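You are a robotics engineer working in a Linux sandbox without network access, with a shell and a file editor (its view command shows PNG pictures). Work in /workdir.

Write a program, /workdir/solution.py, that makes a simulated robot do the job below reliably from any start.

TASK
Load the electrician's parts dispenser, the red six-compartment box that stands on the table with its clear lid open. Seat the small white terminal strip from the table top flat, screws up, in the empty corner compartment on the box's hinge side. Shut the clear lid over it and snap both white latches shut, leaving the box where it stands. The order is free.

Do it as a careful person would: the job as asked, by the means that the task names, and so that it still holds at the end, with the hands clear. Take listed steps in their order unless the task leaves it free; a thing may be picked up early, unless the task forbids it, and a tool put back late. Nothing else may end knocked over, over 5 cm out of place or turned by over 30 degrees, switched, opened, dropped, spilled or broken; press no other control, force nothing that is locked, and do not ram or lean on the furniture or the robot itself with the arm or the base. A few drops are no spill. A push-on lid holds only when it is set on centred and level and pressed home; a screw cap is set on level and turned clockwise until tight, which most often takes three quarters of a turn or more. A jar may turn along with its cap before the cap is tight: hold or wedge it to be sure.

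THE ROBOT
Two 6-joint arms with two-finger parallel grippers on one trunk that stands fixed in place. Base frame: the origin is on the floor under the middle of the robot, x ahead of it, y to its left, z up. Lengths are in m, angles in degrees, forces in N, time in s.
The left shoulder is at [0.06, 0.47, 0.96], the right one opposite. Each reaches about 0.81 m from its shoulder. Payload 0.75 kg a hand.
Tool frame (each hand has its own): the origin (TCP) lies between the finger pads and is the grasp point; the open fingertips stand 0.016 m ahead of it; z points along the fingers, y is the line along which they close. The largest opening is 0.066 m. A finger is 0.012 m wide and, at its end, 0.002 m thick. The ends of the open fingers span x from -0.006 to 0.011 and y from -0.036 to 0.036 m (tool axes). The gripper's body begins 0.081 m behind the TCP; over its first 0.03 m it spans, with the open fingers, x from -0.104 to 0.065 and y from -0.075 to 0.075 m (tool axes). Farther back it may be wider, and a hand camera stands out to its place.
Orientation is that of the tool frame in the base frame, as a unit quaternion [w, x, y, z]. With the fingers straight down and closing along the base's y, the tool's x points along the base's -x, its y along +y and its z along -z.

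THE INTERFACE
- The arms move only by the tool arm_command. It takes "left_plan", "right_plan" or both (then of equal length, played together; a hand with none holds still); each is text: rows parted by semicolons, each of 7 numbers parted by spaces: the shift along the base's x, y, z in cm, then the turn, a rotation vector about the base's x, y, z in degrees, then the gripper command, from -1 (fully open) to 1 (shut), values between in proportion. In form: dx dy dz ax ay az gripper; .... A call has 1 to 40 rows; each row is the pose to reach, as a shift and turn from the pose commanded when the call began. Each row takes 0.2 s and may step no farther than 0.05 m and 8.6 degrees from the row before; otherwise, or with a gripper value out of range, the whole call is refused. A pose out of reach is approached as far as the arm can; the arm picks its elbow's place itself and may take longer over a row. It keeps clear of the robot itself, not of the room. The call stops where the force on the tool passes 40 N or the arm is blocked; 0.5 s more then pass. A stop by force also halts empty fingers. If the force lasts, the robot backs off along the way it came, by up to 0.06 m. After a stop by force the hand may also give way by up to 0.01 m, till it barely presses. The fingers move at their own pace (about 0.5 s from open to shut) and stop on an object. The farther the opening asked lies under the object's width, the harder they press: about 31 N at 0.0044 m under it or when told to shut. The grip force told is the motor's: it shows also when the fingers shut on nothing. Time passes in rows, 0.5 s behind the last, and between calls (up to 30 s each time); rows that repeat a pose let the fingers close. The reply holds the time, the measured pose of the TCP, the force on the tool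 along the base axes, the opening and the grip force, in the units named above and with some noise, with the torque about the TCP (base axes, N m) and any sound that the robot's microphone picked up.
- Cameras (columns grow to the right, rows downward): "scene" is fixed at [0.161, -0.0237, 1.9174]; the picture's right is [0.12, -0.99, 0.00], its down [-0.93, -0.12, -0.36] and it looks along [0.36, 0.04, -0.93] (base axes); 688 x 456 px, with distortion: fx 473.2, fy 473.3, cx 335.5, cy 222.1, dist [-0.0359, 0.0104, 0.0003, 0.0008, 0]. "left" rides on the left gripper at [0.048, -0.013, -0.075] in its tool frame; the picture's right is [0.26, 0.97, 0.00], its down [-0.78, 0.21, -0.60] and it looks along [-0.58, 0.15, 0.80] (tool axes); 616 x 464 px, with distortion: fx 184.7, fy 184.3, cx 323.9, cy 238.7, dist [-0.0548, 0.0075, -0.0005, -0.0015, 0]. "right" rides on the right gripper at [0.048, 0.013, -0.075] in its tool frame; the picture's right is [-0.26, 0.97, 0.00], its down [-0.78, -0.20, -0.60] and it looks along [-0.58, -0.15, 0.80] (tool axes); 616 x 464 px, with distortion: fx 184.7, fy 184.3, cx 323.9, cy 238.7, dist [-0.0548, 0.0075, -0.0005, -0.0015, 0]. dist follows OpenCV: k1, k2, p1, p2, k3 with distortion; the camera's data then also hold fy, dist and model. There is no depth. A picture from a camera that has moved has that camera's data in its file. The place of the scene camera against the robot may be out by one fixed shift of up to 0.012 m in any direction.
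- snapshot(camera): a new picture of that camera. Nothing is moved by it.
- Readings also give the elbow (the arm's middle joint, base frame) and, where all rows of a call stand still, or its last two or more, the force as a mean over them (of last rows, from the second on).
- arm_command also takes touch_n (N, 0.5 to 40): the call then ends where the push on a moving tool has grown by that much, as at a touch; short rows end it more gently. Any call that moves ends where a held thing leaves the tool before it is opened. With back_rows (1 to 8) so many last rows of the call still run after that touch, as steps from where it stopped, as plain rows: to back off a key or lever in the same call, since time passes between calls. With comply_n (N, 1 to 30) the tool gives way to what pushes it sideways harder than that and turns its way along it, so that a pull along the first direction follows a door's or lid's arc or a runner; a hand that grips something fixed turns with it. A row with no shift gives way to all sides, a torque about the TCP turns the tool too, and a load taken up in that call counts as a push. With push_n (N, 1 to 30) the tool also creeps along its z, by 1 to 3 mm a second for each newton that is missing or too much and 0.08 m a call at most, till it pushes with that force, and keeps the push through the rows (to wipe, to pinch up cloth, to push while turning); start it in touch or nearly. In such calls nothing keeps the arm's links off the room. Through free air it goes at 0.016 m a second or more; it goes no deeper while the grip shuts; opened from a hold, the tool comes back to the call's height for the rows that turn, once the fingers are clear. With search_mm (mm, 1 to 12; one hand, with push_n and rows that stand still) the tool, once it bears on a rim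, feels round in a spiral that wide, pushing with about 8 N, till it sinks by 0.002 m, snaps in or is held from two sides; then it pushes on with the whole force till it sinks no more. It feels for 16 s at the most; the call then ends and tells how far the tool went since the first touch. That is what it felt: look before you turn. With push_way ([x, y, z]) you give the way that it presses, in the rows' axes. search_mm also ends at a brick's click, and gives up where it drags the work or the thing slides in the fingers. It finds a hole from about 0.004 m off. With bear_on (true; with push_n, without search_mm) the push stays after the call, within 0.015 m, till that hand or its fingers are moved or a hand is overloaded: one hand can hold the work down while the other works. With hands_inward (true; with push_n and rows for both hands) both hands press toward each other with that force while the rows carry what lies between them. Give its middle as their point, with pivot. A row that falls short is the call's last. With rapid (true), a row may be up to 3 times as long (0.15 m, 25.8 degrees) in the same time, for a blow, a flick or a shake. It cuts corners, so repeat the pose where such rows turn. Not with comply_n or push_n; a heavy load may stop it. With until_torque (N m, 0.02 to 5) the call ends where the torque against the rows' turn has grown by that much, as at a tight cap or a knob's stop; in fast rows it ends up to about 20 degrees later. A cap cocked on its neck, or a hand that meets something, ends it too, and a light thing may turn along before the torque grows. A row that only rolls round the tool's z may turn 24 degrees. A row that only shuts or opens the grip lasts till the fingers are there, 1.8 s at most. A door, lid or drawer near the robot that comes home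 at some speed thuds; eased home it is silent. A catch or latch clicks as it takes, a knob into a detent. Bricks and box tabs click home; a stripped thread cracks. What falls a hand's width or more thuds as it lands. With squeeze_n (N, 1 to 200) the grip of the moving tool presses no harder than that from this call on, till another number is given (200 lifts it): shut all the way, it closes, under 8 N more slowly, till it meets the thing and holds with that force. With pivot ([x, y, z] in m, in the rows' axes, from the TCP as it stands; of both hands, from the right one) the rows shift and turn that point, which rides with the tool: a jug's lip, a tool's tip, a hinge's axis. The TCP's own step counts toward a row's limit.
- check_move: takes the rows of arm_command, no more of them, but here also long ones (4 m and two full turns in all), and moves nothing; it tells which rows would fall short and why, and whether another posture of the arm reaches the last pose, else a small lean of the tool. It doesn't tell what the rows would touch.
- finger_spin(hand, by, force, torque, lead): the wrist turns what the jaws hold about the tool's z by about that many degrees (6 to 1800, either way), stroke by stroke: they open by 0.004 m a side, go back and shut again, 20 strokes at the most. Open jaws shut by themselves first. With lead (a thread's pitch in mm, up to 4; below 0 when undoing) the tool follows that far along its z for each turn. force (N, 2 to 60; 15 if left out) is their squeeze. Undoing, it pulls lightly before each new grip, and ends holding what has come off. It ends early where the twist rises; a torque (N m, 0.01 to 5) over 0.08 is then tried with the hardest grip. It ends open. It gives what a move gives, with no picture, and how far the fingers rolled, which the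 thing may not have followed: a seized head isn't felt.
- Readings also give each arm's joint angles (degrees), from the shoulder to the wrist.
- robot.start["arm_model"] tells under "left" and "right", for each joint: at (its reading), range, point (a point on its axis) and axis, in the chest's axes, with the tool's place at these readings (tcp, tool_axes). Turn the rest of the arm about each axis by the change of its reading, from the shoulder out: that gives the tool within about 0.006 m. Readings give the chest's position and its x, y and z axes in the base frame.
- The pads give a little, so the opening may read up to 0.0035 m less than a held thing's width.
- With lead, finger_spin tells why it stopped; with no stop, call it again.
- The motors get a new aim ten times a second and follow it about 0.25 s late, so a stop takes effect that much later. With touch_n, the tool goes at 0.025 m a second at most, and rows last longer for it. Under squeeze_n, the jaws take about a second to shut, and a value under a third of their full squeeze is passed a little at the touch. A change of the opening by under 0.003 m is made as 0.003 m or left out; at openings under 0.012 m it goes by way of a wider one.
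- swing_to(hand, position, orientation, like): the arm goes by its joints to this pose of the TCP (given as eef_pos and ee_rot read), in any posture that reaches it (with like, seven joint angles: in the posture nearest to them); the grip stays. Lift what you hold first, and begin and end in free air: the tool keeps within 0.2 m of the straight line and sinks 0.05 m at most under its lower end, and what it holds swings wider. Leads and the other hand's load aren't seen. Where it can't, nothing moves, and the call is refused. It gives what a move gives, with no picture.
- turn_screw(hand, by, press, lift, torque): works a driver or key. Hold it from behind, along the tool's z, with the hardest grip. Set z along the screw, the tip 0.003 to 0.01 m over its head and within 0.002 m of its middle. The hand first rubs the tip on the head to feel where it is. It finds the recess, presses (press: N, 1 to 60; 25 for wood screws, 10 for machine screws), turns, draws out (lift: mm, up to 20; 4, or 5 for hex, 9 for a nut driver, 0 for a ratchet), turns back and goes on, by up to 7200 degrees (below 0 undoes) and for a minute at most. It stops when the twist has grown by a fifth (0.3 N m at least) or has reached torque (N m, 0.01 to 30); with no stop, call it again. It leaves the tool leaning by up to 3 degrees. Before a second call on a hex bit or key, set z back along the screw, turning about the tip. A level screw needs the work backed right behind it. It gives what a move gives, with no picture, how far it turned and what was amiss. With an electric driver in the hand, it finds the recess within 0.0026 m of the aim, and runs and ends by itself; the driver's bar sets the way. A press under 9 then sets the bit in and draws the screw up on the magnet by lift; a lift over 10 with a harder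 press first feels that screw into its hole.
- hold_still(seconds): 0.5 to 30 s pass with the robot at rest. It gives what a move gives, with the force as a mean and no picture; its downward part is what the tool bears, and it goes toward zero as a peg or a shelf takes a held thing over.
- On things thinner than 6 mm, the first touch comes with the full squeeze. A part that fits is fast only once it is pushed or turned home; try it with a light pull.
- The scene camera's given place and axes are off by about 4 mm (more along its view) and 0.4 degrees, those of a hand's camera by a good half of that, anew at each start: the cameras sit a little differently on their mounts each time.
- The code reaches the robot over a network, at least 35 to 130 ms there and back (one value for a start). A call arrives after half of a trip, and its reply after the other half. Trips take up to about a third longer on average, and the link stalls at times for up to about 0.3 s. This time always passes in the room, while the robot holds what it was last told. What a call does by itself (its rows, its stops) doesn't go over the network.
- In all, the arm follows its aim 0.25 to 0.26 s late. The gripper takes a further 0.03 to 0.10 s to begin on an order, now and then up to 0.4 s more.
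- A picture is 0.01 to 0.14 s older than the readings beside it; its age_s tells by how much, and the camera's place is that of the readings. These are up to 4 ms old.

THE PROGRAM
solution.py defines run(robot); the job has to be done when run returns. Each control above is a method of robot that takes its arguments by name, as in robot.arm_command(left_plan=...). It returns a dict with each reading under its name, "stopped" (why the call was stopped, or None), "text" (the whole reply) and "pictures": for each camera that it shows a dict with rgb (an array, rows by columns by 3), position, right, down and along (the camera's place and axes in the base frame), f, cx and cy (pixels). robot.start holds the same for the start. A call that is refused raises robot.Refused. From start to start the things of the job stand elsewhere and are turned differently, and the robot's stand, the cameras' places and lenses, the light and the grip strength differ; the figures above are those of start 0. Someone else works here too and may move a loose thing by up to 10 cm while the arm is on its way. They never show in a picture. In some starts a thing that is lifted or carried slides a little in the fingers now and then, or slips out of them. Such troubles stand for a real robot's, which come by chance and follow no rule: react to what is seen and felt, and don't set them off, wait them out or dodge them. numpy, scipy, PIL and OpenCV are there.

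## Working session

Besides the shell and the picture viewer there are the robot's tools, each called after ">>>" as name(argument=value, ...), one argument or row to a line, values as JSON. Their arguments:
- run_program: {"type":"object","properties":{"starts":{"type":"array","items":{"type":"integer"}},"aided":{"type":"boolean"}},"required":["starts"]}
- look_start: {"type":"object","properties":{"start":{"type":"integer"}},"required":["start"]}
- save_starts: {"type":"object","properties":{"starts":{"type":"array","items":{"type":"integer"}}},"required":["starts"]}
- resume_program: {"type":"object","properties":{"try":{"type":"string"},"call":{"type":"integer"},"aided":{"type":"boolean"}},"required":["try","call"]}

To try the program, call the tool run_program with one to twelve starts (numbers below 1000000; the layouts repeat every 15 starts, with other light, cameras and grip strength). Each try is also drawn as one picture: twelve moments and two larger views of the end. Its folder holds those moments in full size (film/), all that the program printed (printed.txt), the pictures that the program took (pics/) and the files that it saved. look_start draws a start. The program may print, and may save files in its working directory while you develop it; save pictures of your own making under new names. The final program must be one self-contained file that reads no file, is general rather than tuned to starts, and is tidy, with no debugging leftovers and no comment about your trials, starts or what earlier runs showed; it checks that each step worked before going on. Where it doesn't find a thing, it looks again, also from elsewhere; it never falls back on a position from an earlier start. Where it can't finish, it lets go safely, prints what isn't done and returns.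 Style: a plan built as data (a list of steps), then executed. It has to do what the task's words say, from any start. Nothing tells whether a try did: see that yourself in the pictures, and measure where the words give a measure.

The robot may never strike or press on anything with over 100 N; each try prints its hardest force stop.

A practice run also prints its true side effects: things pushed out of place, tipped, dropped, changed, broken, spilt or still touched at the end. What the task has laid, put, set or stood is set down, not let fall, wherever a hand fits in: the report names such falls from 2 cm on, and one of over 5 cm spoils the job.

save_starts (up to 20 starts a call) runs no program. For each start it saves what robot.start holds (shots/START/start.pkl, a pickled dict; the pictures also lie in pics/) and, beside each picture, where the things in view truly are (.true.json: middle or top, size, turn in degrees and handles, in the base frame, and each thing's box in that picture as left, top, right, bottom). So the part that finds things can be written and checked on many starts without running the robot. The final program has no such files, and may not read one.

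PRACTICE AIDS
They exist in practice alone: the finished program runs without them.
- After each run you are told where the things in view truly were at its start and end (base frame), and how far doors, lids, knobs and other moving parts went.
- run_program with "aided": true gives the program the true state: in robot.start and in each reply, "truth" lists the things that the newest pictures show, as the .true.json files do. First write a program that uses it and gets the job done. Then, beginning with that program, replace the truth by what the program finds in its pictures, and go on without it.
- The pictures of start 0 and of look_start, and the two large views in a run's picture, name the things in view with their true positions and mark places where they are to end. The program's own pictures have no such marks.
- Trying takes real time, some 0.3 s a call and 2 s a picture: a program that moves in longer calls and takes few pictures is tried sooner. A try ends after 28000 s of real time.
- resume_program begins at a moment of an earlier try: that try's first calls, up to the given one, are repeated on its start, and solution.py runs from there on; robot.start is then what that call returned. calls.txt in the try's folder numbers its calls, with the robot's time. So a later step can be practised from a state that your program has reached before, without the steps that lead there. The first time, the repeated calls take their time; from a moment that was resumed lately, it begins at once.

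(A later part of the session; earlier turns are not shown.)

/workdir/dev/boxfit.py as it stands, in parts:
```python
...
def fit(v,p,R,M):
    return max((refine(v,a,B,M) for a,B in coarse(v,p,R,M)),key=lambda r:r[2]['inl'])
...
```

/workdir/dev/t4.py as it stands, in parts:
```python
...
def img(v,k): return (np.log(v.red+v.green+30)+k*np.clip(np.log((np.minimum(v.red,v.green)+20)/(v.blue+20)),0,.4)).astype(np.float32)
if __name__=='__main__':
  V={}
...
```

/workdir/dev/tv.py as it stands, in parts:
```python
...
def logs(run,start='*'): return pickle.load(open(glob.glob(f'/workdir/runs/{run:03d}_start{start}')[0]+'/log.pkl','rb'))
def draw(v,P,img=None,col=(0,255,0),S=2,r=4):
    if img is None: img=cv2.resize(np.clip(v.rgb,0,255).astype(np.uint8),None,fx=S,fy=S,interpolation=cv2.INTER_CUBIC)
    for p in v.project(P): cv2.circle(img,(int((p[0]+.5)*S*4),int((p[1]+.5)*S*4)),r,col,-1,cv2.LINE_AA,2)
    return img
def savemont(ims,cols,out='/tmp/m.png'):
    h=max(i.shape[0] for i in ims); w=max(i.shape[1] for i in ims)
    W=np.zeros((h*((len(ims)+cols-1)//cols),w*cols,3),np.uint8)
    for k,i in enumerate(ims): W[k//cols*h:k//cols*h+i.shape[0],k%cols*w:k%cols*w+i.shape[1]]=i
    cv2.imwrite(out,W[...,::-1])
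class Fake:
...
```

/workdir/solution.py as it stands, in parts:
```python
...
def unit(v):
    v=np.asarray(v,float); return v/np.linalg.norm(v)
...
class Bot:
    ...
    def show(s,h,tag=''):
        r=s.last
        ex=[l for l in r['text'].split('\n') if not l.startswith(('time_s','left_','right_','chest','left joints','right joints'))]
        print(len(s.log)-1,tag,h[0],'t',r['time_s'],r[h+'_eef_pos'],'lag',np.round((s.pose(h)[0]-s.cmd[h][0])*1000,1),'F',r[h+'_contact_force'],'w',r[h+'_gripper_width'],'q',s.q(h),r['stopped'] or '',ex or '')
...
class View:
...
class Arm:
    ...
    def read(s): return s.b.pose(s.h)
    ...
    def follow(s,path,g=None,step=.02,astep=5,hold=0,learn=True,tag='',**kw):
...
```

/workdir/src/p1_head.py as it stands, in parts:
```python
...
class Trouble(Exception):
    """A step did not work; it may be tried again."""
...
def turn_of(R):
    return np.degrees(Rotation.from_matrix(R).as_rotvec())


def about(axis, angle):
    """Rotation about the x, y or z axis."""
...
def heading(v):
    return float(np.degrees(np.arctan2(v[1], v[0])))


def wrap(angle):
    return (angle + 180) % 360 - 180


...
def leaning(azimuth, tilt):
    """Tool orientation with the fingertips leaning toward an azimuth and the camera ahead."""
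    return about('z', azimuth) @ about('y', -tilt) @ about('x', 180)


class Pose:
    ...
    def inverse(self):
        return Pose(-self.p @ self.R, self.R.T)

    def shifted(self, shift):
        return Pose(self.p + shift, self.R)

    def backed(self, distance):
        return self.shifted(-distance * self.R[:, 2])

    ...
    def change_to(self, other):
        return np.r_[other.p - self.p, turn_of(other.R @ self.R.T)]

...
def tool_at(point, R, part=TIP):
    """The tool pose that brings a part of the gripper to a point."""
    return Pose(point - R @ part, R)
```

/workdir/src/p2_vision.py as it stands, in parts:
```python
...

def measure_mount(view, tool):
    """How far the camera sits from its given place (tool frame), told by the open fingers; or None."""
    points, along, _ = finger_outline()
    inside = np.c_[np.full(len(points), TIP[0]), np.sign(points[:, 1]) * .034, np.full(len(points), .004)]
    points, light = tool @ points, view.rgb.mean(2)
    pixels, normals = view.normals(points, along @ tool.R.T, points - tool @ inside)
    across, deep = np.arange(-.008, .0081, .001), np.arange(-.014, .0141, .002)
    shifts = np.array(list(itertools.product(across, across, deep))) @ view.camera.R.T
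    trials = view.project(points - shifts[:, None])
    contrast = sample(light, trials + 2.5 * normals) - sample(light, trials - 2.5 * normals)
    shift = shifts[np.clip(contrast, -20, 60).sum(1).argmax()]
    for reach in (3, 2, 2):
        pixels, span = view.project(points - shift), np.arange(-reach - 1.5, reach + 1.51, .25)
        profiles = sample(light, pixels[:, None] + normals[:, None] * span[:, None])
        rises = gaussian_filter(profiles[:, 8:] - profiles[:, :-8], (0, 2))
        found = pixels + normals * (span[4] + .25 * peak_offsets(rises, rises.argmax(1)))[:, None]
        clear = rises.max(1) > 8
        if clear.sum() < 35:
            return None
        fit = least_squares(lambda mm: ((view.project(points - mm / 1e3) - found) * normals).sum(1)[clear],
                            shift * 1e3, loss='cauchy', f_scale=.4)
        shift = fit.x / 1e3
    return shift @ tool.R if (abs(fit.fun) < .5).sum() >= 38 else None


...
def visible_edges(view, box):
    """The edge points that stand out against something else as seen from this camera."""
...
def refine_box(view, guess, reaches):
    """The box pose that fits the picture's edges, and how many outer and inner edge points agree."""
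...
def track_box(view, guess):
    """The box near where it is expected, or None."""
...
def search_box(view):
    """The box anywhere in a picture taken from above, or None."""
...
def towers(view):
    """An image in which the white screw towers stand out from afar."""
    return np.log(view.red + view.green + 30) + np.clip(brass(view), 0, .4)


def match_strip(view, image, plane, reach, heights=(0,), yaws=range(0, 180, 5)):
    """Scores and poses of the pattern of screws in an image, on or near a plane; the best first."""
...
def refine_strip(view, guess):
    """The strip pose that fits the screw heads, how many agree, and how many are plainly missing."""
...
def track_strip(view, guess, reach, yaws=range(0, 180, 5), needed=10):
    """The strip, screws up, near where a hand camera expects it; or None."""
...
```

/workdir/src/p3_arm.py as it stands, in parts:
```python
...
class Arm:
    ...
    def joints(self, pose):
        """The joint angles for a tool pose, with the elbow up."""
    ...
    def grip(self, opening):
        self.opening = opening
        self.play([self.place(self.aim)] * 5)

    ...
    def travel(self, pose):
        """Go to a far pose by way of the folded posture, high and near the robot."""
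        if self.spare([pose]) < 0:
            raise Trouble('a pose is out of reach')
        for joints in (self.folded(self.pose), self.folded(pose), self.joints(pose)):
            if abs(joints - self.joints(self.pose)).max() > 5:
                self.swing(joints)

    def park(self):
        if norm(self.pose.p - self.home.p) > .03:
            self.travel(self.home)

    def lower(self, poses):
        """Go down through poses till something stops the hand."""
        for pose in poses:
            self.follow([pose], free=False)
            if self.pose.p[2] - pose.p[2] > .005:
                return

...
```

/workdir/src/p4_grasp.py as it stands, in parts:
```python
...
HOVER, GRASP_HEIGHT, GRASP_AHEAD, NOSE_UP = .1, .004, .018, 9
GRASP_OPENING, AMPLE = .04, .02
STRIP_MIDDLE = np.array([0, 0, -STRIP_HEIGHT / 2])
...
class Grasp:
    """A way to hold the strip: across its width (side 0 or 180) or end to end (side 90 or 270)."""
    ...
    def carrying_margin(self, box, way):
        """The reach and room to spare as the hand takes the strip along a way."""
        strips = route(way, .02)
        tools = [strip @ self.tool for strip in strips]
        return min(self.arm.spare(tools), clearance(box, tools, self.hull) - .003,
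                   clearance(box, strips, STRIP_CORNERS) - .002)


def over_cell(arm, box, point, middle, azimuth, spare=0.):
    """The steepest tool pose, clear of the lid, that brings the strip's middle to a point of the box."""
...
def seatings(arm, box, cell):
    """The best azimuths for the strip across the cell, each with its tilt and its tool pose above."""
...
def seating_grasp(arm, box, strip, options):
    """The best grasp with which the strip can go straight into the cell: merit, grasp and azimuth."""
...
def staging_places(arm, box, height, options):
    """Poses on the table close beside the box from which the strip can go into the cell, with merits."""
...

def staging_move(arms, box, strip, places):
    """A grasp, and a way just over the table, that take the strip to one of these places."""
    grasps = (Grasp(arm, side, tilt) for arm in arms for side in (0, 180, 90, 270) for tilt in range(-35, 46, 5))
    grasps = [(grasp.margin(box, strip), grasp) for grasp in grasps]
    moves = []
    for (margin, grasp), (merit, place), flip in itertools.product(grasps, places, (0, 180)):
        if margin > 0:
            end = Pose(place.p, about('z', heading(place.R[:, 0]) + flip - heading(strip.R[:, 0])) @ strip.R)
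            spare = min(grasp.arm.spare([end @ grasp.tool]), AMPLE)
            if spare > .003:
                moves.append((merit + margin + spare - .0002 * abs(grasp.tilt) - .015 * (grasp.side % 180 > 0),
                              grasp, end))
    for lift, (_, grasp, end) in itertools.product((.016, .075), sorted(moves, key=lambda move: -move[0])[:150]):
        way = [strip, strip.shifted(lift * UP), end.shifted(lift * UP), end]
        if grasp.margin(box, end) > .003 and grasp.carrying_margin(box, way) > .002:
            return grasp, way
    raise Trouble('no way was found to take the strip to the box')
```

```bash
cd /workdir/src; python3 - <<'E'
s=open('p4_grasp.py').read()
s=s[:s.index('def staging_move')]+'''def staging_move(grasps, box, strip, places):
    """One of these grasps, and a way just over the table, that take the strip to one of these places."""
    moves = []
    for grasp, margin in [(grasp, grasp.margin(box, strip)) for grasp in grasps]:
        for (merit, place), flip in itertools.product(places if margin > 0 else [], (0, 180)):
            end = Pose(place.p, about('z', heading(place.R[:, 0]) + flip - heading(strip.R[:, 0])) @ strip.R)
            spare = min(grasp.arm.spare([end @ grasp.tool]), AMPLE)
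            if spare > .003:
                awkward = .0002 * abs(grasp.tilt) + .015 * (grasp.width > STRIP_WIDTH)
                moves.append((merit + 2 * margin + spare - awkward, grasp, end))
    for lift in (.016, .075):
        found = []
        for merit, grasp, end in sorted(moves, key=lambda move: -move[0])[:100]:
            way = [strip, strip.shifted(lift * UP), end.shifted(lift * UP), end]
            margin = min(grasp.margin(box, end), grasp.carrying_margin(box, way))
            if margin > .002:
                found.append((merit + 2 * margin, grasp, way))
        if found:
            return max(found, key=lambda move: move[0])[1:]
    raise Trouble('no way was found to take the strip to the box')


'''
open('p4_grasp.py','w').write(s)
E
cat > p5_job.py <<'E'
# ---------------------------------------------------------------- the job

class Job:
    """The robot, and what is known of the things so far."""

    def __init__(self, robot):
        self.robot = robot
        self.left, self.right = Arm(robot, 'left'), Arm(robot, 'right')
        self.box = self.strip = self.cell = self.seatings = self.azimuth = self.hold = None

    def overview(self):
        self.left.park()
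        self.right.park()
        return View(self.robot.snapshot(camera='scene')['pictures']['scene'])

    def see_box(self, arm):
        view = arm.look()
        box = track_box(view, self.box)
        if box is None:
            raise Trouble('the box is not where it was')
        self.box = box
        return view

    def see_strip(self, arm, reach):
        yaws = range(0, 180, 5) if reach > .02 else (-5, 0, 5)
        self.strip = track_strip(arm.look(), self.strip, reach, yaws, 8)
        if self.strip is None:
            raise Trouble('the strip is not where it was')


def find_box(job):
    job.box = search_box(job.overview())
    if job.box is None:
        raise Trouble('the box was not found')


def contents(view, box, side):
    """How much of something other than red plastic shows in a corner on the hinge side."""
    span = np.linspace(-.024, .024, 25)
    floor = [[CELL_X + x, side * CELL_Y + y, FLOOR + .005] for x in span for y in span]
    return np.percentile(view.at(view.green - .4 * view.red, box @ floor), 98)


def choose_corner(job):
    arm = job.left
    arm.travel(tool_at(job.box @ [-.01, -.01, .07], job.box.R @ leaning(-48, 42)))
    view = job.see_box(arm)
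    side = min((-1, 1), key=lambda side: contents(view, job.box, side))
    job.cell = np.array([CELL_X, side * CELL_Y - .0015, 0])
    job.seatings = seatings(arm, job.box, job.cell)
    if not job.seatings:
        raise Trouble('the empty corner is out of reach')


def find_strip(job):
    if job.strip is None:
        view = job.overview()
        score, strip = match_strip(view, towers(view), Pose(job.box.p - .034 * UP), .42)[0]
        if score < .55:
            raise Trouble('the strip was not found')
        job.strip = strip


def hover(job, grasp):
    """Bring the open hand over the strip and see where it lies now."""
    arm, pose = grasp.arm, (job.strip @ grasp.tool).backed(HOVER)
    (job.right if arm is job.left else job.left).park()
    if abs(arm.joints(pose) - arm.joints(arm.pose)).max() > 30:
        arm.travel(pose)
    arm.follow([pose], FULL_OPENING)
    job.see_strip(arm, .05)


def take(job, grasp):
    """Come down on the strip, looking as the hand nears, and close on it."""
    arm = grasp.arm
    for back in (.05, .025, 0):
        if grasp.margin(job.box, job.strip) < -.001:
            raise Trouble('the strip cannot be taken this way')
        arm.follow([(job.strip @ grasp.tool).backed(back)], grasp.opening, step=.012)
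        job.see_strip(arm, .015)
    arm.grip(0)
    job.hold = arm.pose.inverse() @ job.strip
    feel_strip(arm, grasp.width)


def feel_strip(arm, width):
    if not width - .005 < arm.width < width + .003:
        raise Trouble('the strip is not in the fingers')


def stage_strip(job):
    """Unless the left hand can take it to the box as it lies, set the strip down where it can."""
    if seating_grasp(job.left, job.box, job.strip, job.seatings)[0] > .008:
        return
    places = list(staging_places(job.left, job.box, job.strip.p[2], job.seatings))
    grasps = [Grasp(arm, side, tilt) for arm in (job.right, job.left)
              for side in (0, 180, 90, 270) for tilt in range(-35, 46, 5)]
    grasp, _ = staging_move(grasps, job.box, job.strip, places)
    hover(job, grasp)
    grasps = [other for other in grasps if (other.arm, other.side) == (grasp.arm, grasp.side)]
    places = [(merit, Pose([*place.p[:2], job.strip.p[2]], place.R)) for merit, place in places]
    grasp, way = staging_move(grasps, job.box, job.strip, places)
    arm = grasp.arm
    hover(job, grasp)
    take(job, grasp)
    arm.follow([strip @ grasp.tool for strip in way[1:3]])
    feel_strip(arm, grasp.width)
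    end = way[-1] @ grasp.tool
    arm.lower(end.shifted(height * UP) for height in np.arange(.012, -.03, -.004))
    job.strip = arm.pose @ job.hold
    arm.follow([arm.pose], free=False)
    arm.grip(grasp.opening)
    arm.follow([arm.pose.backed(HOVER)])
    job.see_strip(arm, .03)
    job.strip = Pose(job.strip.p, about('z', heading(job.strip.R[:, 0])))


def pick_strip(job):
    for _ in range(2):
        _, grasp, job.azimuth = seating_grasp(job.left, job.box, job.strip, job.seatings)
        if grasp is None:
            raise Trouble('the strip lies awkwardly for the left hand')
        hover(job, grasp)
    take(job, grasp)


def seat_strip(job):
    arm = job.left

    def aim(height):
        pose = over_cell(arm, job.box, job.cell + height * UP, job.hold @ STRIP_MIDDLE, job.azimuth)
        if pose is None:
            raise Trouble('the empty corner is out of reach')
        return pose

    def look():
        feel_strip(arm, STRIP_WIDTH)
        view = job.see_box(arm)
        strip = track_strip(view, arm.pose @ job.hold, .01, (0,), 6)
        if strip is not None:
            job.hold = arm.pose.inverse() @ strip

    arm.follow([arm.pose.backed(HOVER), aim(.03).backed(.025)])
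    for height in (.03, .02, .012):
        look()
        arm.follow([aim(height)], step=.008)
    look()
    arm.lower(aim(height) for height in np.arange(.004, -.04, -.004))
    look()
    arm.follow([arm.pose], free=False)
    arm.grip(STRIP_WIDTH + .007)
    arm.look()
    job.strip = arm.pose @ job.hold
    arm.follow([arm.pose.backed(.07)], step=.01)
    job.see_box(arm)


def lid_pose(box, angle, lift=0., y=.085):
    """The tool pose with the fingers on either side of the lid's left edge, the lid at this angle."""
    lid = box @ Pose(HINGE, about('y', angle))
    along = box.R @ leaning(-68, 68)[:, 2]
    across = unit(np.cross(along, np.cross(along, lid.R[:, 2])))
    return tool_at(lid @ [-.115, y, lift], np.c_[np.cross(across, along), across, along])


def shut_lid(job):
    arm = job.left
    arm.grip(.044)
    arm.travel(lid_pose(job.box, 92).backed(.07))
    for back in (.06, .035):
        job.see_box(arm)
        arm.follow([lid_pose(job.box, 92).backed(back)])
    job.see_box(arm)
    arm.follow([lid_pose(job.box, 92)], step=.01)
    arm.follow([lid_pose(job.box, angle) for angle in (88, 84, 80)], .024, step=.01, free=False)
    for start, end in ((75, 55), (50, 30), (25, 15), (12, 5)):
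        job.see_box(arm)
        arm.follow([lid_pose(job.box, angle, .0135) for angle in np.linspace(start, end, 5)], step=.01, free=False)
    job.see_box(arm)
    arm.follow([lid_pose(job.box, 5, .0135, .125)], step=.005, free=False)
    arm.follow([arm.pose.shifted([-.03, .02, .08])])


def latch_pose(box, side, lean, opening):
    """The tool pose with one fingertip on the shut lid and the other ahead of a latch's plate."""
    R = box.R @ about('y', -lean) @ about('x', -27) @ leaning(-90, 0)
    return tool_at(box @ [-.044, side * LATCH_Y, .003], R, TIP_CORNER - [0, opening / 2, 0])


def snap_latch(job, side):
    arm = job.left
    arm.grip(FULL_OPENING)
    pose = latch_pose(job.box, side, 25, FULL_OPENING).backed(.06)
    if abs(arm.joints(pose) - arm.joints(arm.pose)).max() > 30:
        arm.travel(pose)
    for back in (.06, .03, .008):
        arm.follow([latch_pose(job.box, side, 25, FULL_OPENING).backed(back)], step=.01)
        job.see_box(arm)
    for press in (0, 4):
        arm.follow([latch_pose(job.box, side, 25, FULL_OPENING)], step=.004, press=press, free=False)
    job.see_box(arm)
    for lean, opening, press in ((25, .058, 6), (21, .055, 6), (17, .052, 6), (14, .049, 10), (12, .046, 14), (10, .043, 14)):
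        arm.follow([latch_pose(job.box, side, lean, opening)], opening, press=press, rest=1, free=False)
    for opening in (.04, .037, .034):
        if 'click' in arm.heard:
            break
        arm.follow([latch_pose(job.box, side, 9, .041)], opening, press=14, rest=2, free=False)
    clicked = 'click' in arm.heard
    arm.grip(.05)
    arm.follow([arm.pose], free=False)
    arm.follow([arm.pose.backed(.04)], step=.01)
    job.see_box(arm)
    if not clicked:
        raise Trouble('the latch did not click')


PLAN = [find_box, choose_corner, find_strip, stage_strip, pick_strip, seat_strip, shut_lid,
        lambda job: snap_latch(job, -1), lambda job: snap_latch(job, 1), Job.overview]


def run(robot):
    job = Job(robot)
    for step in PLAN:
        step(job)
E
cd ../dev; cat > wrap.py <<'E'


# ======== development wrapper
import pickle, time, traceback, sys
np.set_printoptions(precision=4, suppress=True, linewidth=200)
LOG = []; TRUTH = {}; JOB = []
def _where():
    return '>'.join([f.name for f in traceback.extract_stack() if f.filename == __file__ and f.name not in ('run', 'call', '_where', 'w', '<lambda>', '<genexpr>', 'play', '<module>')][-4:])
def _truth():
    T = TRUTH; out = ''
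    try:
        l, r, lid = (T['wiring compartment box ' + n] for n in ('left latch', 'right latch', 'lid'))
        Y = unit(np.array(l['pivot']) - r['pivot']); m = (np.array(l['pivot']) + r['pivot']) / 2; d = np.array(lid['pivot']) - m
        X = unit(d - Y * (d @ Y)); R = np.c_[X, Y, np.cross(X, Y)] @ about('y', 7.9); B = Pose(m + R @ [.0695, 0, .018], R)
        out += f" | box {B.p.round(3)} {turn_of(R).round(1)} ang {lid['now']},{l['now']},{r['now']}"
        s = T['terminal strip']; out += f" strip {np.array(s['centre'])} inbox {((B.inverse() @ s['centre']) * 1000).round()} y{s['yaw']} t{s['tilt']}"
    except KeyError: pass
    return out
class Proxy:
    def __init__(s, robot): s.r = robot; s.start = robot.start; s.n = 0; s.last = ''; s.note(robot.start)
    def note(s, rep):
        for x in rep.get('truth') or []: TRUTH[x['name']] = x
    def __getattr__(s, name):
        f = getattr(s.r, name)
        if not callable(f) or name == 'Refused': return f
        def call(**kw):
            rep = f(**kw); s.n += 1; s.note(rep); d = dict(rep); d['kw'] = kw; d['n'] = s.n
            if JOB: d['job'] = {k: (v.p, v.R) for k, v in vars(JOB[0]).items() if isinstance(v, Pose)}; d['mounts'] = {a.side: list(a.mounts) for a in (JOB[0].left, JOB[0].right)}
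            LOG.append((_where(), d))
            if name != 'snapshot':
                h = kw.get('hand') or [k for k in kw if k.endswith('_plan')][0][:-5]; t = _truth()
                print(s.n, _where(), h[0], rep['time_s'], np.array(rep[h + '_eef_pos']), 'w', rep[h + '_gripper_width'], rep[h + '_gripper_force'], 'Fz', rep[h + '_contact_force'][2], rep['stopped'] or '', rep.get('heard') or '', t if t != s.last else ''); s.last = t
            return rep
        return call
def _spy(name, show):
    f = globals()[name]
    def w(*a, **k):
        t = time.process_time(); r = f(*a, **k); print('     ', name, show(r, *a), '%.1fs' % (time.process_time() - t)); return r
    globals()[name] = w
def _d(a, b): return None if b is None else ((a.change_to(b) * [1e3, 1e3, 1e3, 1, 1, 1]).round(1))
_spy('track_box', lambda r, v, g: r and (_d(g, r), refine_box(v, r, (2,))[1:], turn_of(r.R).round(1)))
_spy('track_strip', lambda r, v, g, *a: r and (_d(g, r), refine_strip(v, r)[1:], 'inbox', ((JOB[0].box.inverse() @ r @ STRIP_MIDDLE) * 1000).round(1)))
_spy('measure_mount', lambda r, *a: None if r is None else (r * 1000).round(1))
_spy('seatings', lambda r, *a: [(x[0], round(x[1], 1)) for x in r])
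_spy('staging_move', lambda r, *a: (r[0].arm.side, r[0].side, r[0].tilt, r[1][-1].p, round(heading(r[1][-1].R[:, 0]))))
_spy('contents', lambda r, *a: round(r, 1))
_follow = Arm.follow
def w(s, path, *a, **k):
    _follow(s, path, *a, **k); print('         miss', _d(path[-1], s.pose), 'q', s.joints(s.pose).round())
Arm.follow = w
_init = Job.__init__
def w(s, robot): _init(s, robot); JOB.append(s)
Job.__init__ = w
_run = run
def run(robot):
    try: _run(Proxy(robot))
    except Exception: traceback.print_exc(file=sys.stdout)
    finally: pickle.dump(LOG, open('log.pkl', 'wb'))
E
cat > build.sh <<'E'
#!/bin/bash
cat /workdir/src/p*.py > /workdir/solution.py
[ "$1" = final ] || cat /workdir/dev/wrap.py "$@" >> /workdir/solution.py
python3 -c "import ast;ast.parse(open('/workdir/solution.py').read())"
E
chmod +x build.sh; ./build.sh
cat > t9.py <<'E'
from tv import *
R0=np.array([[0,-1,0],[-1,0,0],[0,0,-1.]]).T
print(leaning(-90,0).round(),R0)
E
python3 t9.py
```

```text
[[ 0. -1. -0.]
 [-1. -0. -0.]
 [ 0.  0. -1.]] [[ 0. -1.  0.]
 [-1.  0.  0.]
 [ 0.  0. -1.]]
```

>>> run_program(
  starts=[1],
  aided=true,
)

```text
start 1: the program ran to its end; ended at 82 s after 52 calls; force stops 0; side effects: terminal strip is still touched; picture: runs/016_start1/film.png
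truly, at the start (base frame, m): terminal strip middle [0.451, -0.051, 0.887], turned -106.0 degrees; empty corner of the wiring compartment box top [0.616, 0.109, 0.888], turned -90.0 degrees; wiring compartment box lid middle [0.67, 0.174, 0.995], turned to 91.9 degrees (shut 0.0, open 92.0); wiring compartment box left latch middle [0.498, 0.235, 0.928], turned to 45.5 degrees (shut 0.0, open 80.0); wiring compartment box right latch middle [0.499, 0.111, 0.928], turned to 45.3 degrees (shut 0.0, open 80.0); voltage pen switch middle [0.498, 0.372, 0.903], slid to 0.0 (shut 0.0, open 0.01); voltage pen middle [0.51, 0.331, 0.889], turned -74.0 degrees; cartridge fuse middle [0.548, 0.176, 0.899], turned -87.0 degrees; wiring compartment box middle [0.583, 0.174, 0.908], turned -90.0 degrees; wire connector middle [0.553, 0.105, 0.9], turned -97.0 degrees; cartridge fuse middle [0.617, 0.236, 0.892], turned -88.0 degrees
truly, at the end (base frame, m): terminal strip middle [0.613, 0.118, 0.968], turned -39.0 degrees; empty corner of the wiring compartment box top [0.616, 0.109, 0.888], turned -90.0 degrees; wiring compartment box lid middle [0.67, 0.174, 0.995], turned to 91.9 degrees (shut 0.0, open 92.0); wiring compartment box left latch middle [0.498, 0.235, 0.928], turned to 45.5 degrees (shut 0.0, open 80.0); wiring compartment box right latch middle [0.499, 0.111, 0.928], turned to 45.3 degrees (shut 0.0, open 80.0); wire connector middle [0.553, 0.105, 0.9], turned -97.0 degrees; wiring compartment box middle [0.583, 0.174, 0.908], turned -90.0 degrees; cartridge fuse middle [0.548, 0.176, 0.899], turned -87.0 degrees; cross-line laser switch middle [0.835, 0.178, 0.975], slid to 0.0 (shut 0.0, open 0.024); cross-line laser middle [0.85, 0.17, 0.925], turned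 -90.0 degrees; socket parts drawer middle [0.574, 0.207, 0.749], slid to 0.0 (shut 0.0, open 0.372); insulating tape middle [0.84, -0.01, 0.889], turned -90.0 degrees; voltage pen middle [0.51, 0.331, 0.889], turned -74.0 degrees; voltage pen switch middle [0.498, 0.372, 0.903], slid to 0.0 (shut 0.0, open 0.01); cable gland middle [0.95, 0.2, 0.895], turned -180.0 degrees; cable detector middle [1.03, 0.03, 0.896], turned -90.0 degrees
truly, parts that move: wiring compartment box lid turns from 0 (shut) to 92 (open) degrees: 91.9 at the start, 91.9 to 91.9 on the way, 91.9 at the end; wiring compartment box left latch turns from 0 (shut) to 80 (open) degrees: 45.5 at the start, 45.5 to 45.5 on the way, 45.5 at the end; wiring compartment box right latch turns from 0 (shut) to 80 (open) degrees: 45.3 at the start, 45.3 to 45.3 on the way, 45.3 at the end; voltage pen switch slides from 0 (shut) to 10 (open) mm: 0 at the start, 0 to 0 on the way, 0 at the end; cross-line laser switch slides from 0 (shut) to 24 (open) mm: 0 at the start, 0 to 0 on the way, 0 at the end; socket parts drawer slides from 0 (shut) to 372 (open) mm: 0 at the start, 0 to 0 on the way, 0 at the end
83 0.9977] w 0.066 0.0 Fz -4.7   
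40 pick_strip>hover>follow l 63.7 [0.4509 0.0043 0.991 ] w 0.066 0.1 Fz 5.6   
         miss [ 0.5  0.   2.6 -0.3 -0.3 -0.1] q [ 45.  38.  51.  17.  69. 140.]
      measure_mount [ 0.9 -0.9  1.3] 0.3s
      track_strip (array([  5.3,   7.2, -11.4,   2.7,  -3. ,  -1.3]), (12, 0), 'inbox', array([-118.1, -203.8,  -40.4])) 2.4s
42 pick_strip>hover>follow l 67.5 [0.4512 0.0042 0.9791] w 0.066 0.0 Fz -7.0   
         miss [-0.8  0.5 -0.7  0.1  0.1  0.2] q [ 46.  40.  48.  12.  72. 141.]
      measure_mount None 0.2s
      track_strip (array([ 0.5, -0.6,  1.4,  0.7,  1.1,  0.2]), (12, 0), 'inbox', array([-117.9, -204.3,  -39. ])) 2.8s
44 pick_strip>take>follow l 72.2 [ 0.4605 -0.017   0.9344] w 0.0399 0.0 Fz -1.9   
         miss [ 2.2 -0.1 -1.1 -0.1 -0.4 -0.2] q [ 47.  48.  42.  12.  71. 141.]
      track_strip (array([-2.2, -2.7,  1. ,  0.1, -0.5, -0.3]), (12, 0), 'inbox', array([-120.1, -206.8,  -37.9])) 0.6s
46 pick_strip>take>follow l 73.9 [ 0.4565 -0.0291  0.9126] w 0.0399 0.0 Fz -1.5   
         miss [-1.4 -0.2 -0.8  0.3 -0.1 -0.1] q [ 48.  51.  41.  11.  69. 142.]
      track_strip (array([-1. , -1. ,  0.7, -0.2, -0. , -0. ]), (12, 0), 'inbox', array([-121.2, -207.8,  -37.3])) 0.5s
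48 pick_strip>take>follow l 75.5 [ 0.459  -0.0381  0.8905] w 0.0399 0.0 Fz -1.2   
         miss [-0.1  1.1 -0.5  0.1 -0.   0.1] q [ 49.  54.  39.  11.  68. 142.]
      track_strip (array([-1.2, -1.2,  0. ,  0.2,  0.4, -0.2]), (12, 0), 'inbox', array([-122.5, -209. ,  -37.3])) 0.4s
50 pick_strip>take>grip l 77.7 [ 0.459  -0.0404  0.8907] w 0.0168 30.0 Fz -0.6    | box [0.586 0.173 0.929] [0.  5.9 0. ] ang 91.9,45.5,45.3 strip [ 0.459 -0.029  0.888] inbox [-122. -202.  -54.] y-81.0 t0
51 seat_strip>follow l 81.8 [0.619  0.109  0.9759] w 0.0168 29.0 Fz -7.6    | box [0.586 0.173 0.929] [0.  5.9 0. ] ang 91.9,45.5,45.3 strip [0.613 0.118 0.968] inbox [ 23. -55.  42.] y-39.0 t8
         miss [ 0.5  0.1 -0.5 -0.1 -0.   0.2] q [ 32.  51.  29.   5.  70. 171.]
      track_box None 0.4s
Traceback (most recent call last):
  File "solution.py", line 1014, in run
    try: _run(Proxy(robot))
         ~~~~^^^^^^^^^^^^^^
  File "solution.py", line 958, in run
    step(job)
    ~~~~^^^^^
  File "solution.py", line 879, in seat_strip
    look()
    ~~~~^^
  File "solution.py", line 872, in look
    view = job.see_box(arm)
  File "solution.py", line 753, in see_box
    raise Trouble('the box is not where it was')
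<run_path>.Trouble: the box is not where it was
```

```bash
cd /workdir; cut -c1-250 runs/016_start1/printed.txt | head -62; cd dev; cat > pics.py <<'E'
from tv import *
# pics.py run n n n ... : pictures by call number, with the box as the job knew it
def viewof(d):
    (name,pic),=d['pictures'].items(); v=View(pic)
    if name!='scene' and d['mounts'][name]:
        S=np.array([[.26,.97,0],[-.78,.21,-.6],[-.58,.15,.8]]).T if name=='left' else np.array([[-.26,.97,0],[-.78,-.2,-.6],[-.58,-.15,.8]]).T
        v.camera=v.camera.shifted(v.camera.R@S.T@np.median(d['mounts'][name],axis=0))
    return v
if __name__=='__main__':
    L={d['n']:(t,d) for t,d in logs(int(sys.argv[1]),os.environ.get('S','*'))} if (os:=__import__('os')) else 0
    ims=[]; a=sys.argv[2:]; S=float(os.environ.get('Z',1.5))
    for n in map(int,a):
        t,d=L[n]; v=viewof(d); nx=L.get(n+1,L[n])[1]['job']; im=draw(v,np.zeros((0,3)),S=S)
        if not os.environ.get('RAW'):
            if 'box' in nx: b=Pose(*nx['box']); draw(v,b@visible_edges(v,b)[0],im,S=S)
            if 'strip' in nx: draw(v,Pose(*nx['strip'])@SCREWS,im,(0,0,255),S=S)
        cv2.putText(im,f'{n} {t}',(5,18),0,.6,(0,0,255),2); ims.append(im)
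    savemont(ims,int(os.environ.get('C',2)))
E
python3 pics.py 16 5 49 52
```

```text
2 choose_corner>travel>swing l 2.3 [0.2721 0.3111 1.1693] w 0.066 0.2 Fz 9.5    | box [0.586 0.173 0.929] [0.  5.9 0. ] ang 91.9,45.5,45.3 strip [ 0.451 -0.051  0.887] inbox [-130. -224.  -55.] y-106.0 t0
3 choose_corner>travel>swing l 4.5 [0.303  0.3672 1.1689] w 0.066 0.1 Fz 9.1   
4 choose_corner>travel>swing l 6.4 [0.5799 0.1782 1.0258] w 0.066 0.0 Fz -3.6   
      measure_mount None 0.2s
      track_box (array([ -3.3,   1.2, -14.3,   6.1,  -3.7,  -0.9]), (77, 60), array([ 4.3,  5.3, -0.3])) 0.2s
      contents 6.2 0.0s
      contents 27.6 0.0s
      seatings [(-40, 34.5), (-42, 36.5)] 0.1s
6 overview>park>travel>swing l 8.9 [0.3056 0.3665 1.169 ] w 0.066 0.1 Fz 8.3   
7 overview>park>travel>swing l 11.1 [0.2727 0.312  1.1678] w 0.066 0.0 Fz 4.7   
8 overview>park>travel>swing l 12.2 [0.3012 0.2915 1.201 ] w 0.066 0.0 Fz -13.2   
      staging_move ('right', 0, 20, array([ 0.4595, -0.0316,  0.887 ]), 99) 0.7s
10 stage_strip>hover>travel>swing r 19.8 [ 0.319  -0.4705  1.1703] w 0.066 0.1 Fz -13.7   
11 stage_strip>hover>travel>swing r 22.4 [ 0.2561 -0.3008  1.1711] w 0.066 0.1 Fz -4.0   
12 stage_strip>hover>travel>swing r 24.0 [ 0.4353 -0.094   0.9935] w 0.066 0.1 Fz -4.2   
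13 stage_strip>hover>follow r 24.8 [ 0.4388 -0.0917  0.9865] w 0.066 0.1 Fz -3.4   
         miss [ 0.4  0.5  0.7 -0.1 -0.   0.2] q [ 41.  25.  72.  12.  67. 143.]
      measure_mount None 0.4s
      track_strip (array([ 0.8, -5. ,  6.3, -1.9,  1.7, -1.1]), (12, 0), 'inbox', array([-130.4, -234.6,  -29.8])) 3.0s
      staging_move ('right', 0, 25, array([ 0.4595, -0.0316,  0.8934]), 99) 0.4s
15 stage_strip>hover>follow r 29.6 [ 0.4398 -0.1006  0.99  ] w 0.066 0.0 Fz 3.3   
         miss [ 1.   2.1 -0.3 -0.2 -0.3 -0.1] q [ 39.  22.  76.  15.  64. 141.]
      measure_mount None 0.4s
      track_strip (array([-0.7,  0.7, -0.8,  0.6, -1. ,  0. ]), (12, 0), 'inbox', array([-130.9, -233.9,  -30.7])) 2.6s
17 stage_strip>take>follow r 34.6 [ 0.4402 -0.0828  0.9444] w 0.0399 0.1 Fz 6.7   
         miss [-1.5  1.   1.4  0.   0.1  0.1] q [ 41.  26.  79.  16.  56. 140.]
      track_strip (array([ 2. ,  0.4,  0.7, -0.7,  0.7,  0.1]), (12, 0), 'inbox', array([-129. , -233.5,  -29.8])) 0.4s
19 stage_strip>take>follow r 36.3 [ 0.4471 -0.0745  0.9202] w 0.0399 0.1 Fz -1.0   
         miss [ 0.3 -1.1 -0.9  0.2 -0.2  0. ] q [ 41.  30.  77.  16.  55. 140.]
      track_strip (array([ 0.7,  0.5,  0.2,  0.8,  0.1, -0.1]), (12, 0), 'inbox', array([-128.3, -232.8,  -29.6])) 0.5s
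21 stage_strip>take>follow r 38.1 [ 0.4505 -0.0628  0.8988] w 0.0399 0.0 Fz 0.1   
         miss [ 0.7  0.7  0.6 -0.1  0.   0.1] q [ 42.  33.  76.  17.  53. 140.]
      track_strip (array([ 0.9,  0.3,  0.8, -0.1,  0.3,  0. ]), (12, 0), 'inbox', array([-127.5, -232.5,  -28.8])) 0.7s
23 stage_strip>take>grip r 40.5 [ 0.4503 -0.0607  0.8987] w 0.0168 30.3 Fz 0.7    | box [0.586 0.173 0.929] [0.  5.9 0. ] ang 91.9,45.5,45.3 strip [ 0.45  -0.049  0.888] inbox [-131. -222.  -55.] y-106.0 t0
24 stage_strip>follow r 42.5 [ 0.46   -0.0429  0.912 ] w 0.0168 30.1 Fz -3.7    | box [0.586 0.173 0.929] [0.  5.9 0. ] ang 91.9,45.5,45.3 strip [ 0.457 -0.032  0.899] inbox [-125. -205.  -43.] y-83.0 t2
         miss [-0.9 -2.6 -2.1 -0.   0.1 -0.1] q [ 40.  43.  56.  21.  71. 117.]
25 stage_strip>lower>follow r 43.3 [ 0.4586 -0.041   0.9092] w 0.0168 30.1 Fz 1.2    | box [0.586 0.173 0.929] [0.  5.9 0. ] ang 91.9,45.5,45.3 strip [ 0.456 -0.03   0.896] inbox [-126. -203.  -46.] y-82.0 t2
         miss [-2.3 -0.7 -0.9 -0.   0.7  0.3] q [ 40.  43.  55.  21.  72. 117.]
26 stage_strip>lower>follow r 44.1 [ 0.4601 -0.041   0.9015] w 0.0168 29.8 Fz 6.6    | box [0.586 0.173 0.929] [0.  5.9 0. ] ang 91.9,45.5,45.3 strip [ 0.457 -0.03   0.889] inbox [-124. -203.  -53.] y-82.0 t2
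         miss [-0.8 -0.7 -4.6 -0.5 -0.   0.3] q [ 41.  44.  56.  21.  71. 117.]
27 stage_strip>lower>follow r 44.9 [ 0.461  -0.0395  0.9005] w 0.0168 30.1 Fz 10.5    | box [0.586 0.173 0.929] [0.  5.9 0. ] ang 91.9,45.5,45.3 strip [ 0.458 -0.028  0.888] inbox [-123. -201.  -54.] y-83.0 t1
         miss [ 0.1  0.8 -1.6  0.5  0.3 -0.4] q [ 40.  44.  56.  22.  70. 117.]
28 stage_strip>lower>follow r 45.6 [ 0.4613 -0.0393  0.9002] w 0.0168 30.1 Fz 13.0    | box [0.586 0.173 0.929] [0.  5.9 0. ] ang 91.9,45.5,45.3 strip [ 0.458 -0.028  0.888] inbox [-123. -201.  -54.] y-82.0 t1
         miss [ 0.4  1.   2.1  0.8 -0.3  0. ] q [ 40.  43.  57.  22.  69. 116.]
29 stage_strip>lower>follow r 46.4 [ 0.4609 -0.0395  0.9003] w 0.0168 30.2 Fz 6.9    | box [0.586 0.173 0.929] [0.  5.9 0. ] ang 91.9,45.5,45.3 strip [ 0.458 -0.028  0.888] inbox [-123. -201.  -54.] y-83.0 t0
         miss [ 0.   0.8  6.2  0.6 -0.  -0.7] q [ 40.  43.  57.  22.  69. 117.]
30 stage_strip>follow r 47.2 [ 0.4606 -0.0397  0.9003] w 0.0168 30.0 Fz 6.7   
         miss [-0.3 -0.2  0.  -0.1  0.2  0.1] q [ 40.  43.  57.  22.  69. 117.]
31 stage_strip>grip r 48.7 [ 0.4606 -0.041   0.895 ] w 0.0393 0.1 Fz 7.4    | box [0.586 0.173 0.929] [0.  5.9 0. ] ang 91.9,45.5,45.3 strip [ 0.458 -0.028  0.887] inbox [-123. -201.  -55.] y-83.0 t0
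32 stage_strip>follow r 50.7 [ 0.4691 -0.0819  0.9859] w 0.0399 0.0 Fz -8.9   
         miss [ 0.7 -3.1 -1.3 -0.2  0.1 -0.3] q [ 36.  37.  52.  21.  82. 118.]
      track_strip (array([-5.5, -0.1, -0.4,  1.9, -0. ,  0.8]), (12, 0), 'inbox', array([-124.9, -210.6,  -29. ])) 2.1s
34 hover>park>travel>swing r 54.8 [ 0.2745 -0.311   1.1693] w 0.0399 0.0 Fz 9.2   
35 hover>park>travel>swing r 57.1 [ 0.325  -0.4691  1.1687] w 0.0399 0.1 Fz 11.1   
36 hover>park>travel>swing r 58.0 [ 0.303  -0.4701  1.1594] w 0.0399 0.2 Fz 10.7   
37 pick_strip>hover>travel>swing l 59.0 [0.2728 0.312  1.1689] w 0.066 0.1 Fz 10.1   
38 pick_strip>hover>travel>swing l 61.1 [0.2489 0.2845 1.1683] w 0.066 0.0 Fz 7.9   
39 pick_strip>hover>travel>swing l 62.9 [0.4508 0.0083 0.9977] w 0.066 0.0 Fz -4.7   
40 pick_strip>hover>follow l 63.7 [0.4509 0.0043 0.991 ] w 0.066 0.1 Fz 5.6   
         miss [ 0.5  0.   2.6 -0.3 -0.3 -0.1] q [ 45.  38.  51.  17.  69. 140.]
      measure_mount [ 0.9 -0.9  1.3] 0.3s
      track_strip (array([  5.3,   7.2, -11.4,   2.7,  -3. ,  -1.3]), (12, 0), 'inbox', array([-118.1, -203.8,  -40.4])) 2.4s
```

View /tmp/m.png

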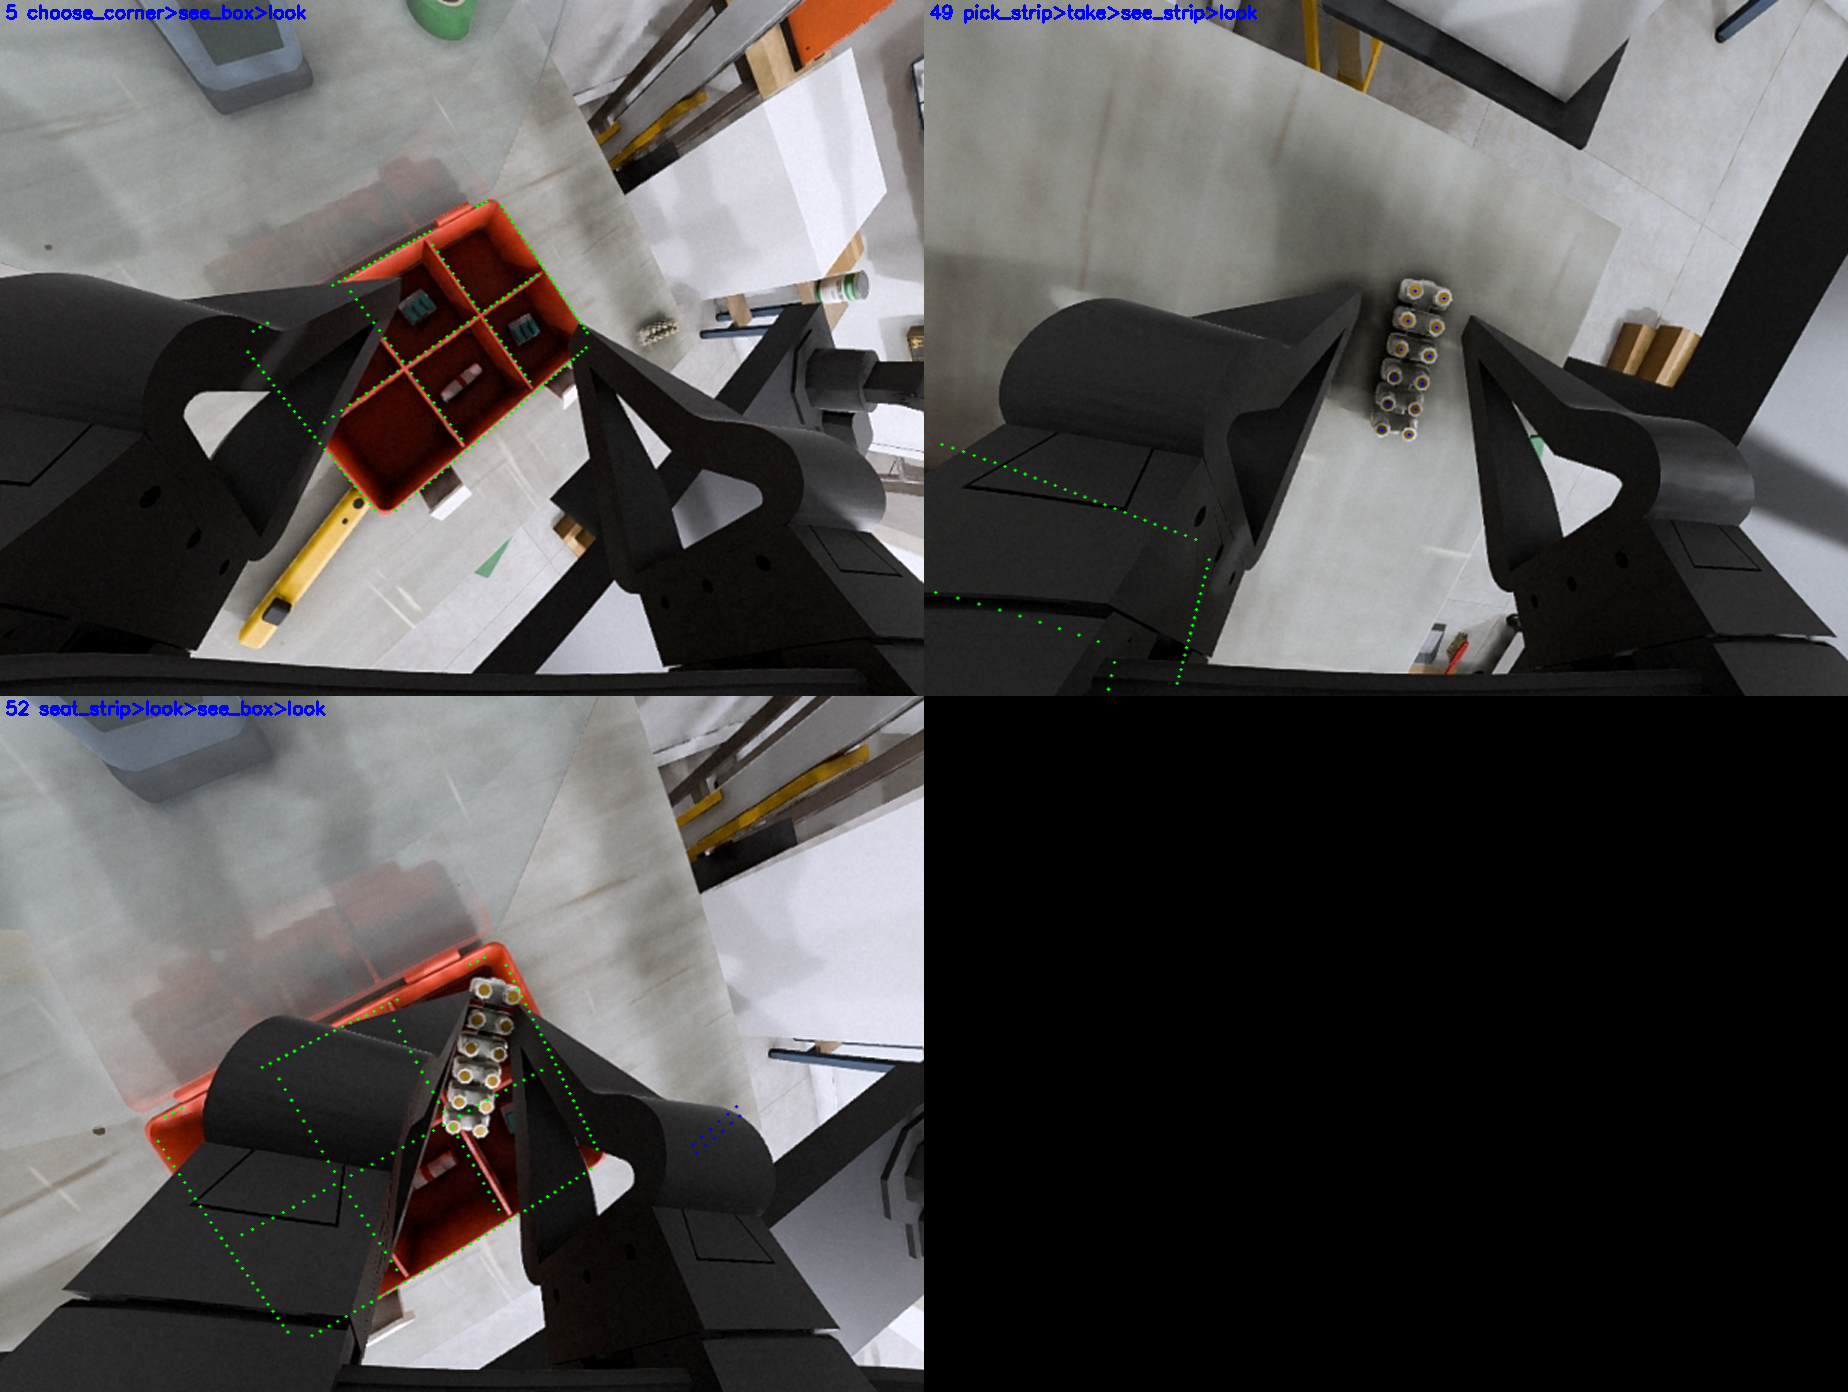

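```bash
cd /workdir/dev; cat > t10.py <<'E'
from pics import *
src=open('/workdir/src/p2_vision.py').read()
a=src.index('def measure_mount'); b=src.index('# ---',a)
f=src[a:b].replace("            return None\n","            print('clear',clear.sum())\n").replace("    return shift @ tool.R if (abs(fit.fun) < .5).sum() >= 38 else None","    return shift @ tool.R,clear.sum(),(abs(fit.fun) < .5).sum(),points-shift,found")
exec(f)
L={d['n']:(t,d) for t,d in logs(16)}; r=Fake(1); A={h:Arm(r,h) for h in('left','right')}; ims=[]
P=[(h,r.start['pictures'][h]) for h in A]+[list(L[n][1]['pictures'].items())[0] for n in(5,14,16,41,43)]
for h,pic in P:
    v=View(pic); tool=v.camera@A[h].camera.inverse(); m,c,g,pts,found=measure_mount(v,tool); print(h,(m*1000).round(1),c,g)
    im=draw(v,pts,S=3,r=5)
    for p in found: cv2.circle(im,(int((p[0]+.5)*12),int((p[1]+.5)*12)),4,(255,0,0),-1,cv2.LINE_AA,2)
    ims.append(im[450:900,600:1350] if h=='left' else im[450:900,600:1350])
savemont(ims[1:],2)
E
python3 t10.py
```

```text
left [ 0.9 -0.9  1.2] 52 52
right [-1.  -0.2  1.6] 49 48
left [-1.4  1.8  9.9] 41 25
right [-0.9 -0.2  1.7] 40 35
right [ 1.7 -1.4 -4.4] 45 35
left [ 0.9 -0.9  1.3] 42 42
left [ 5.4  1.  -9.7] 49 30
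```

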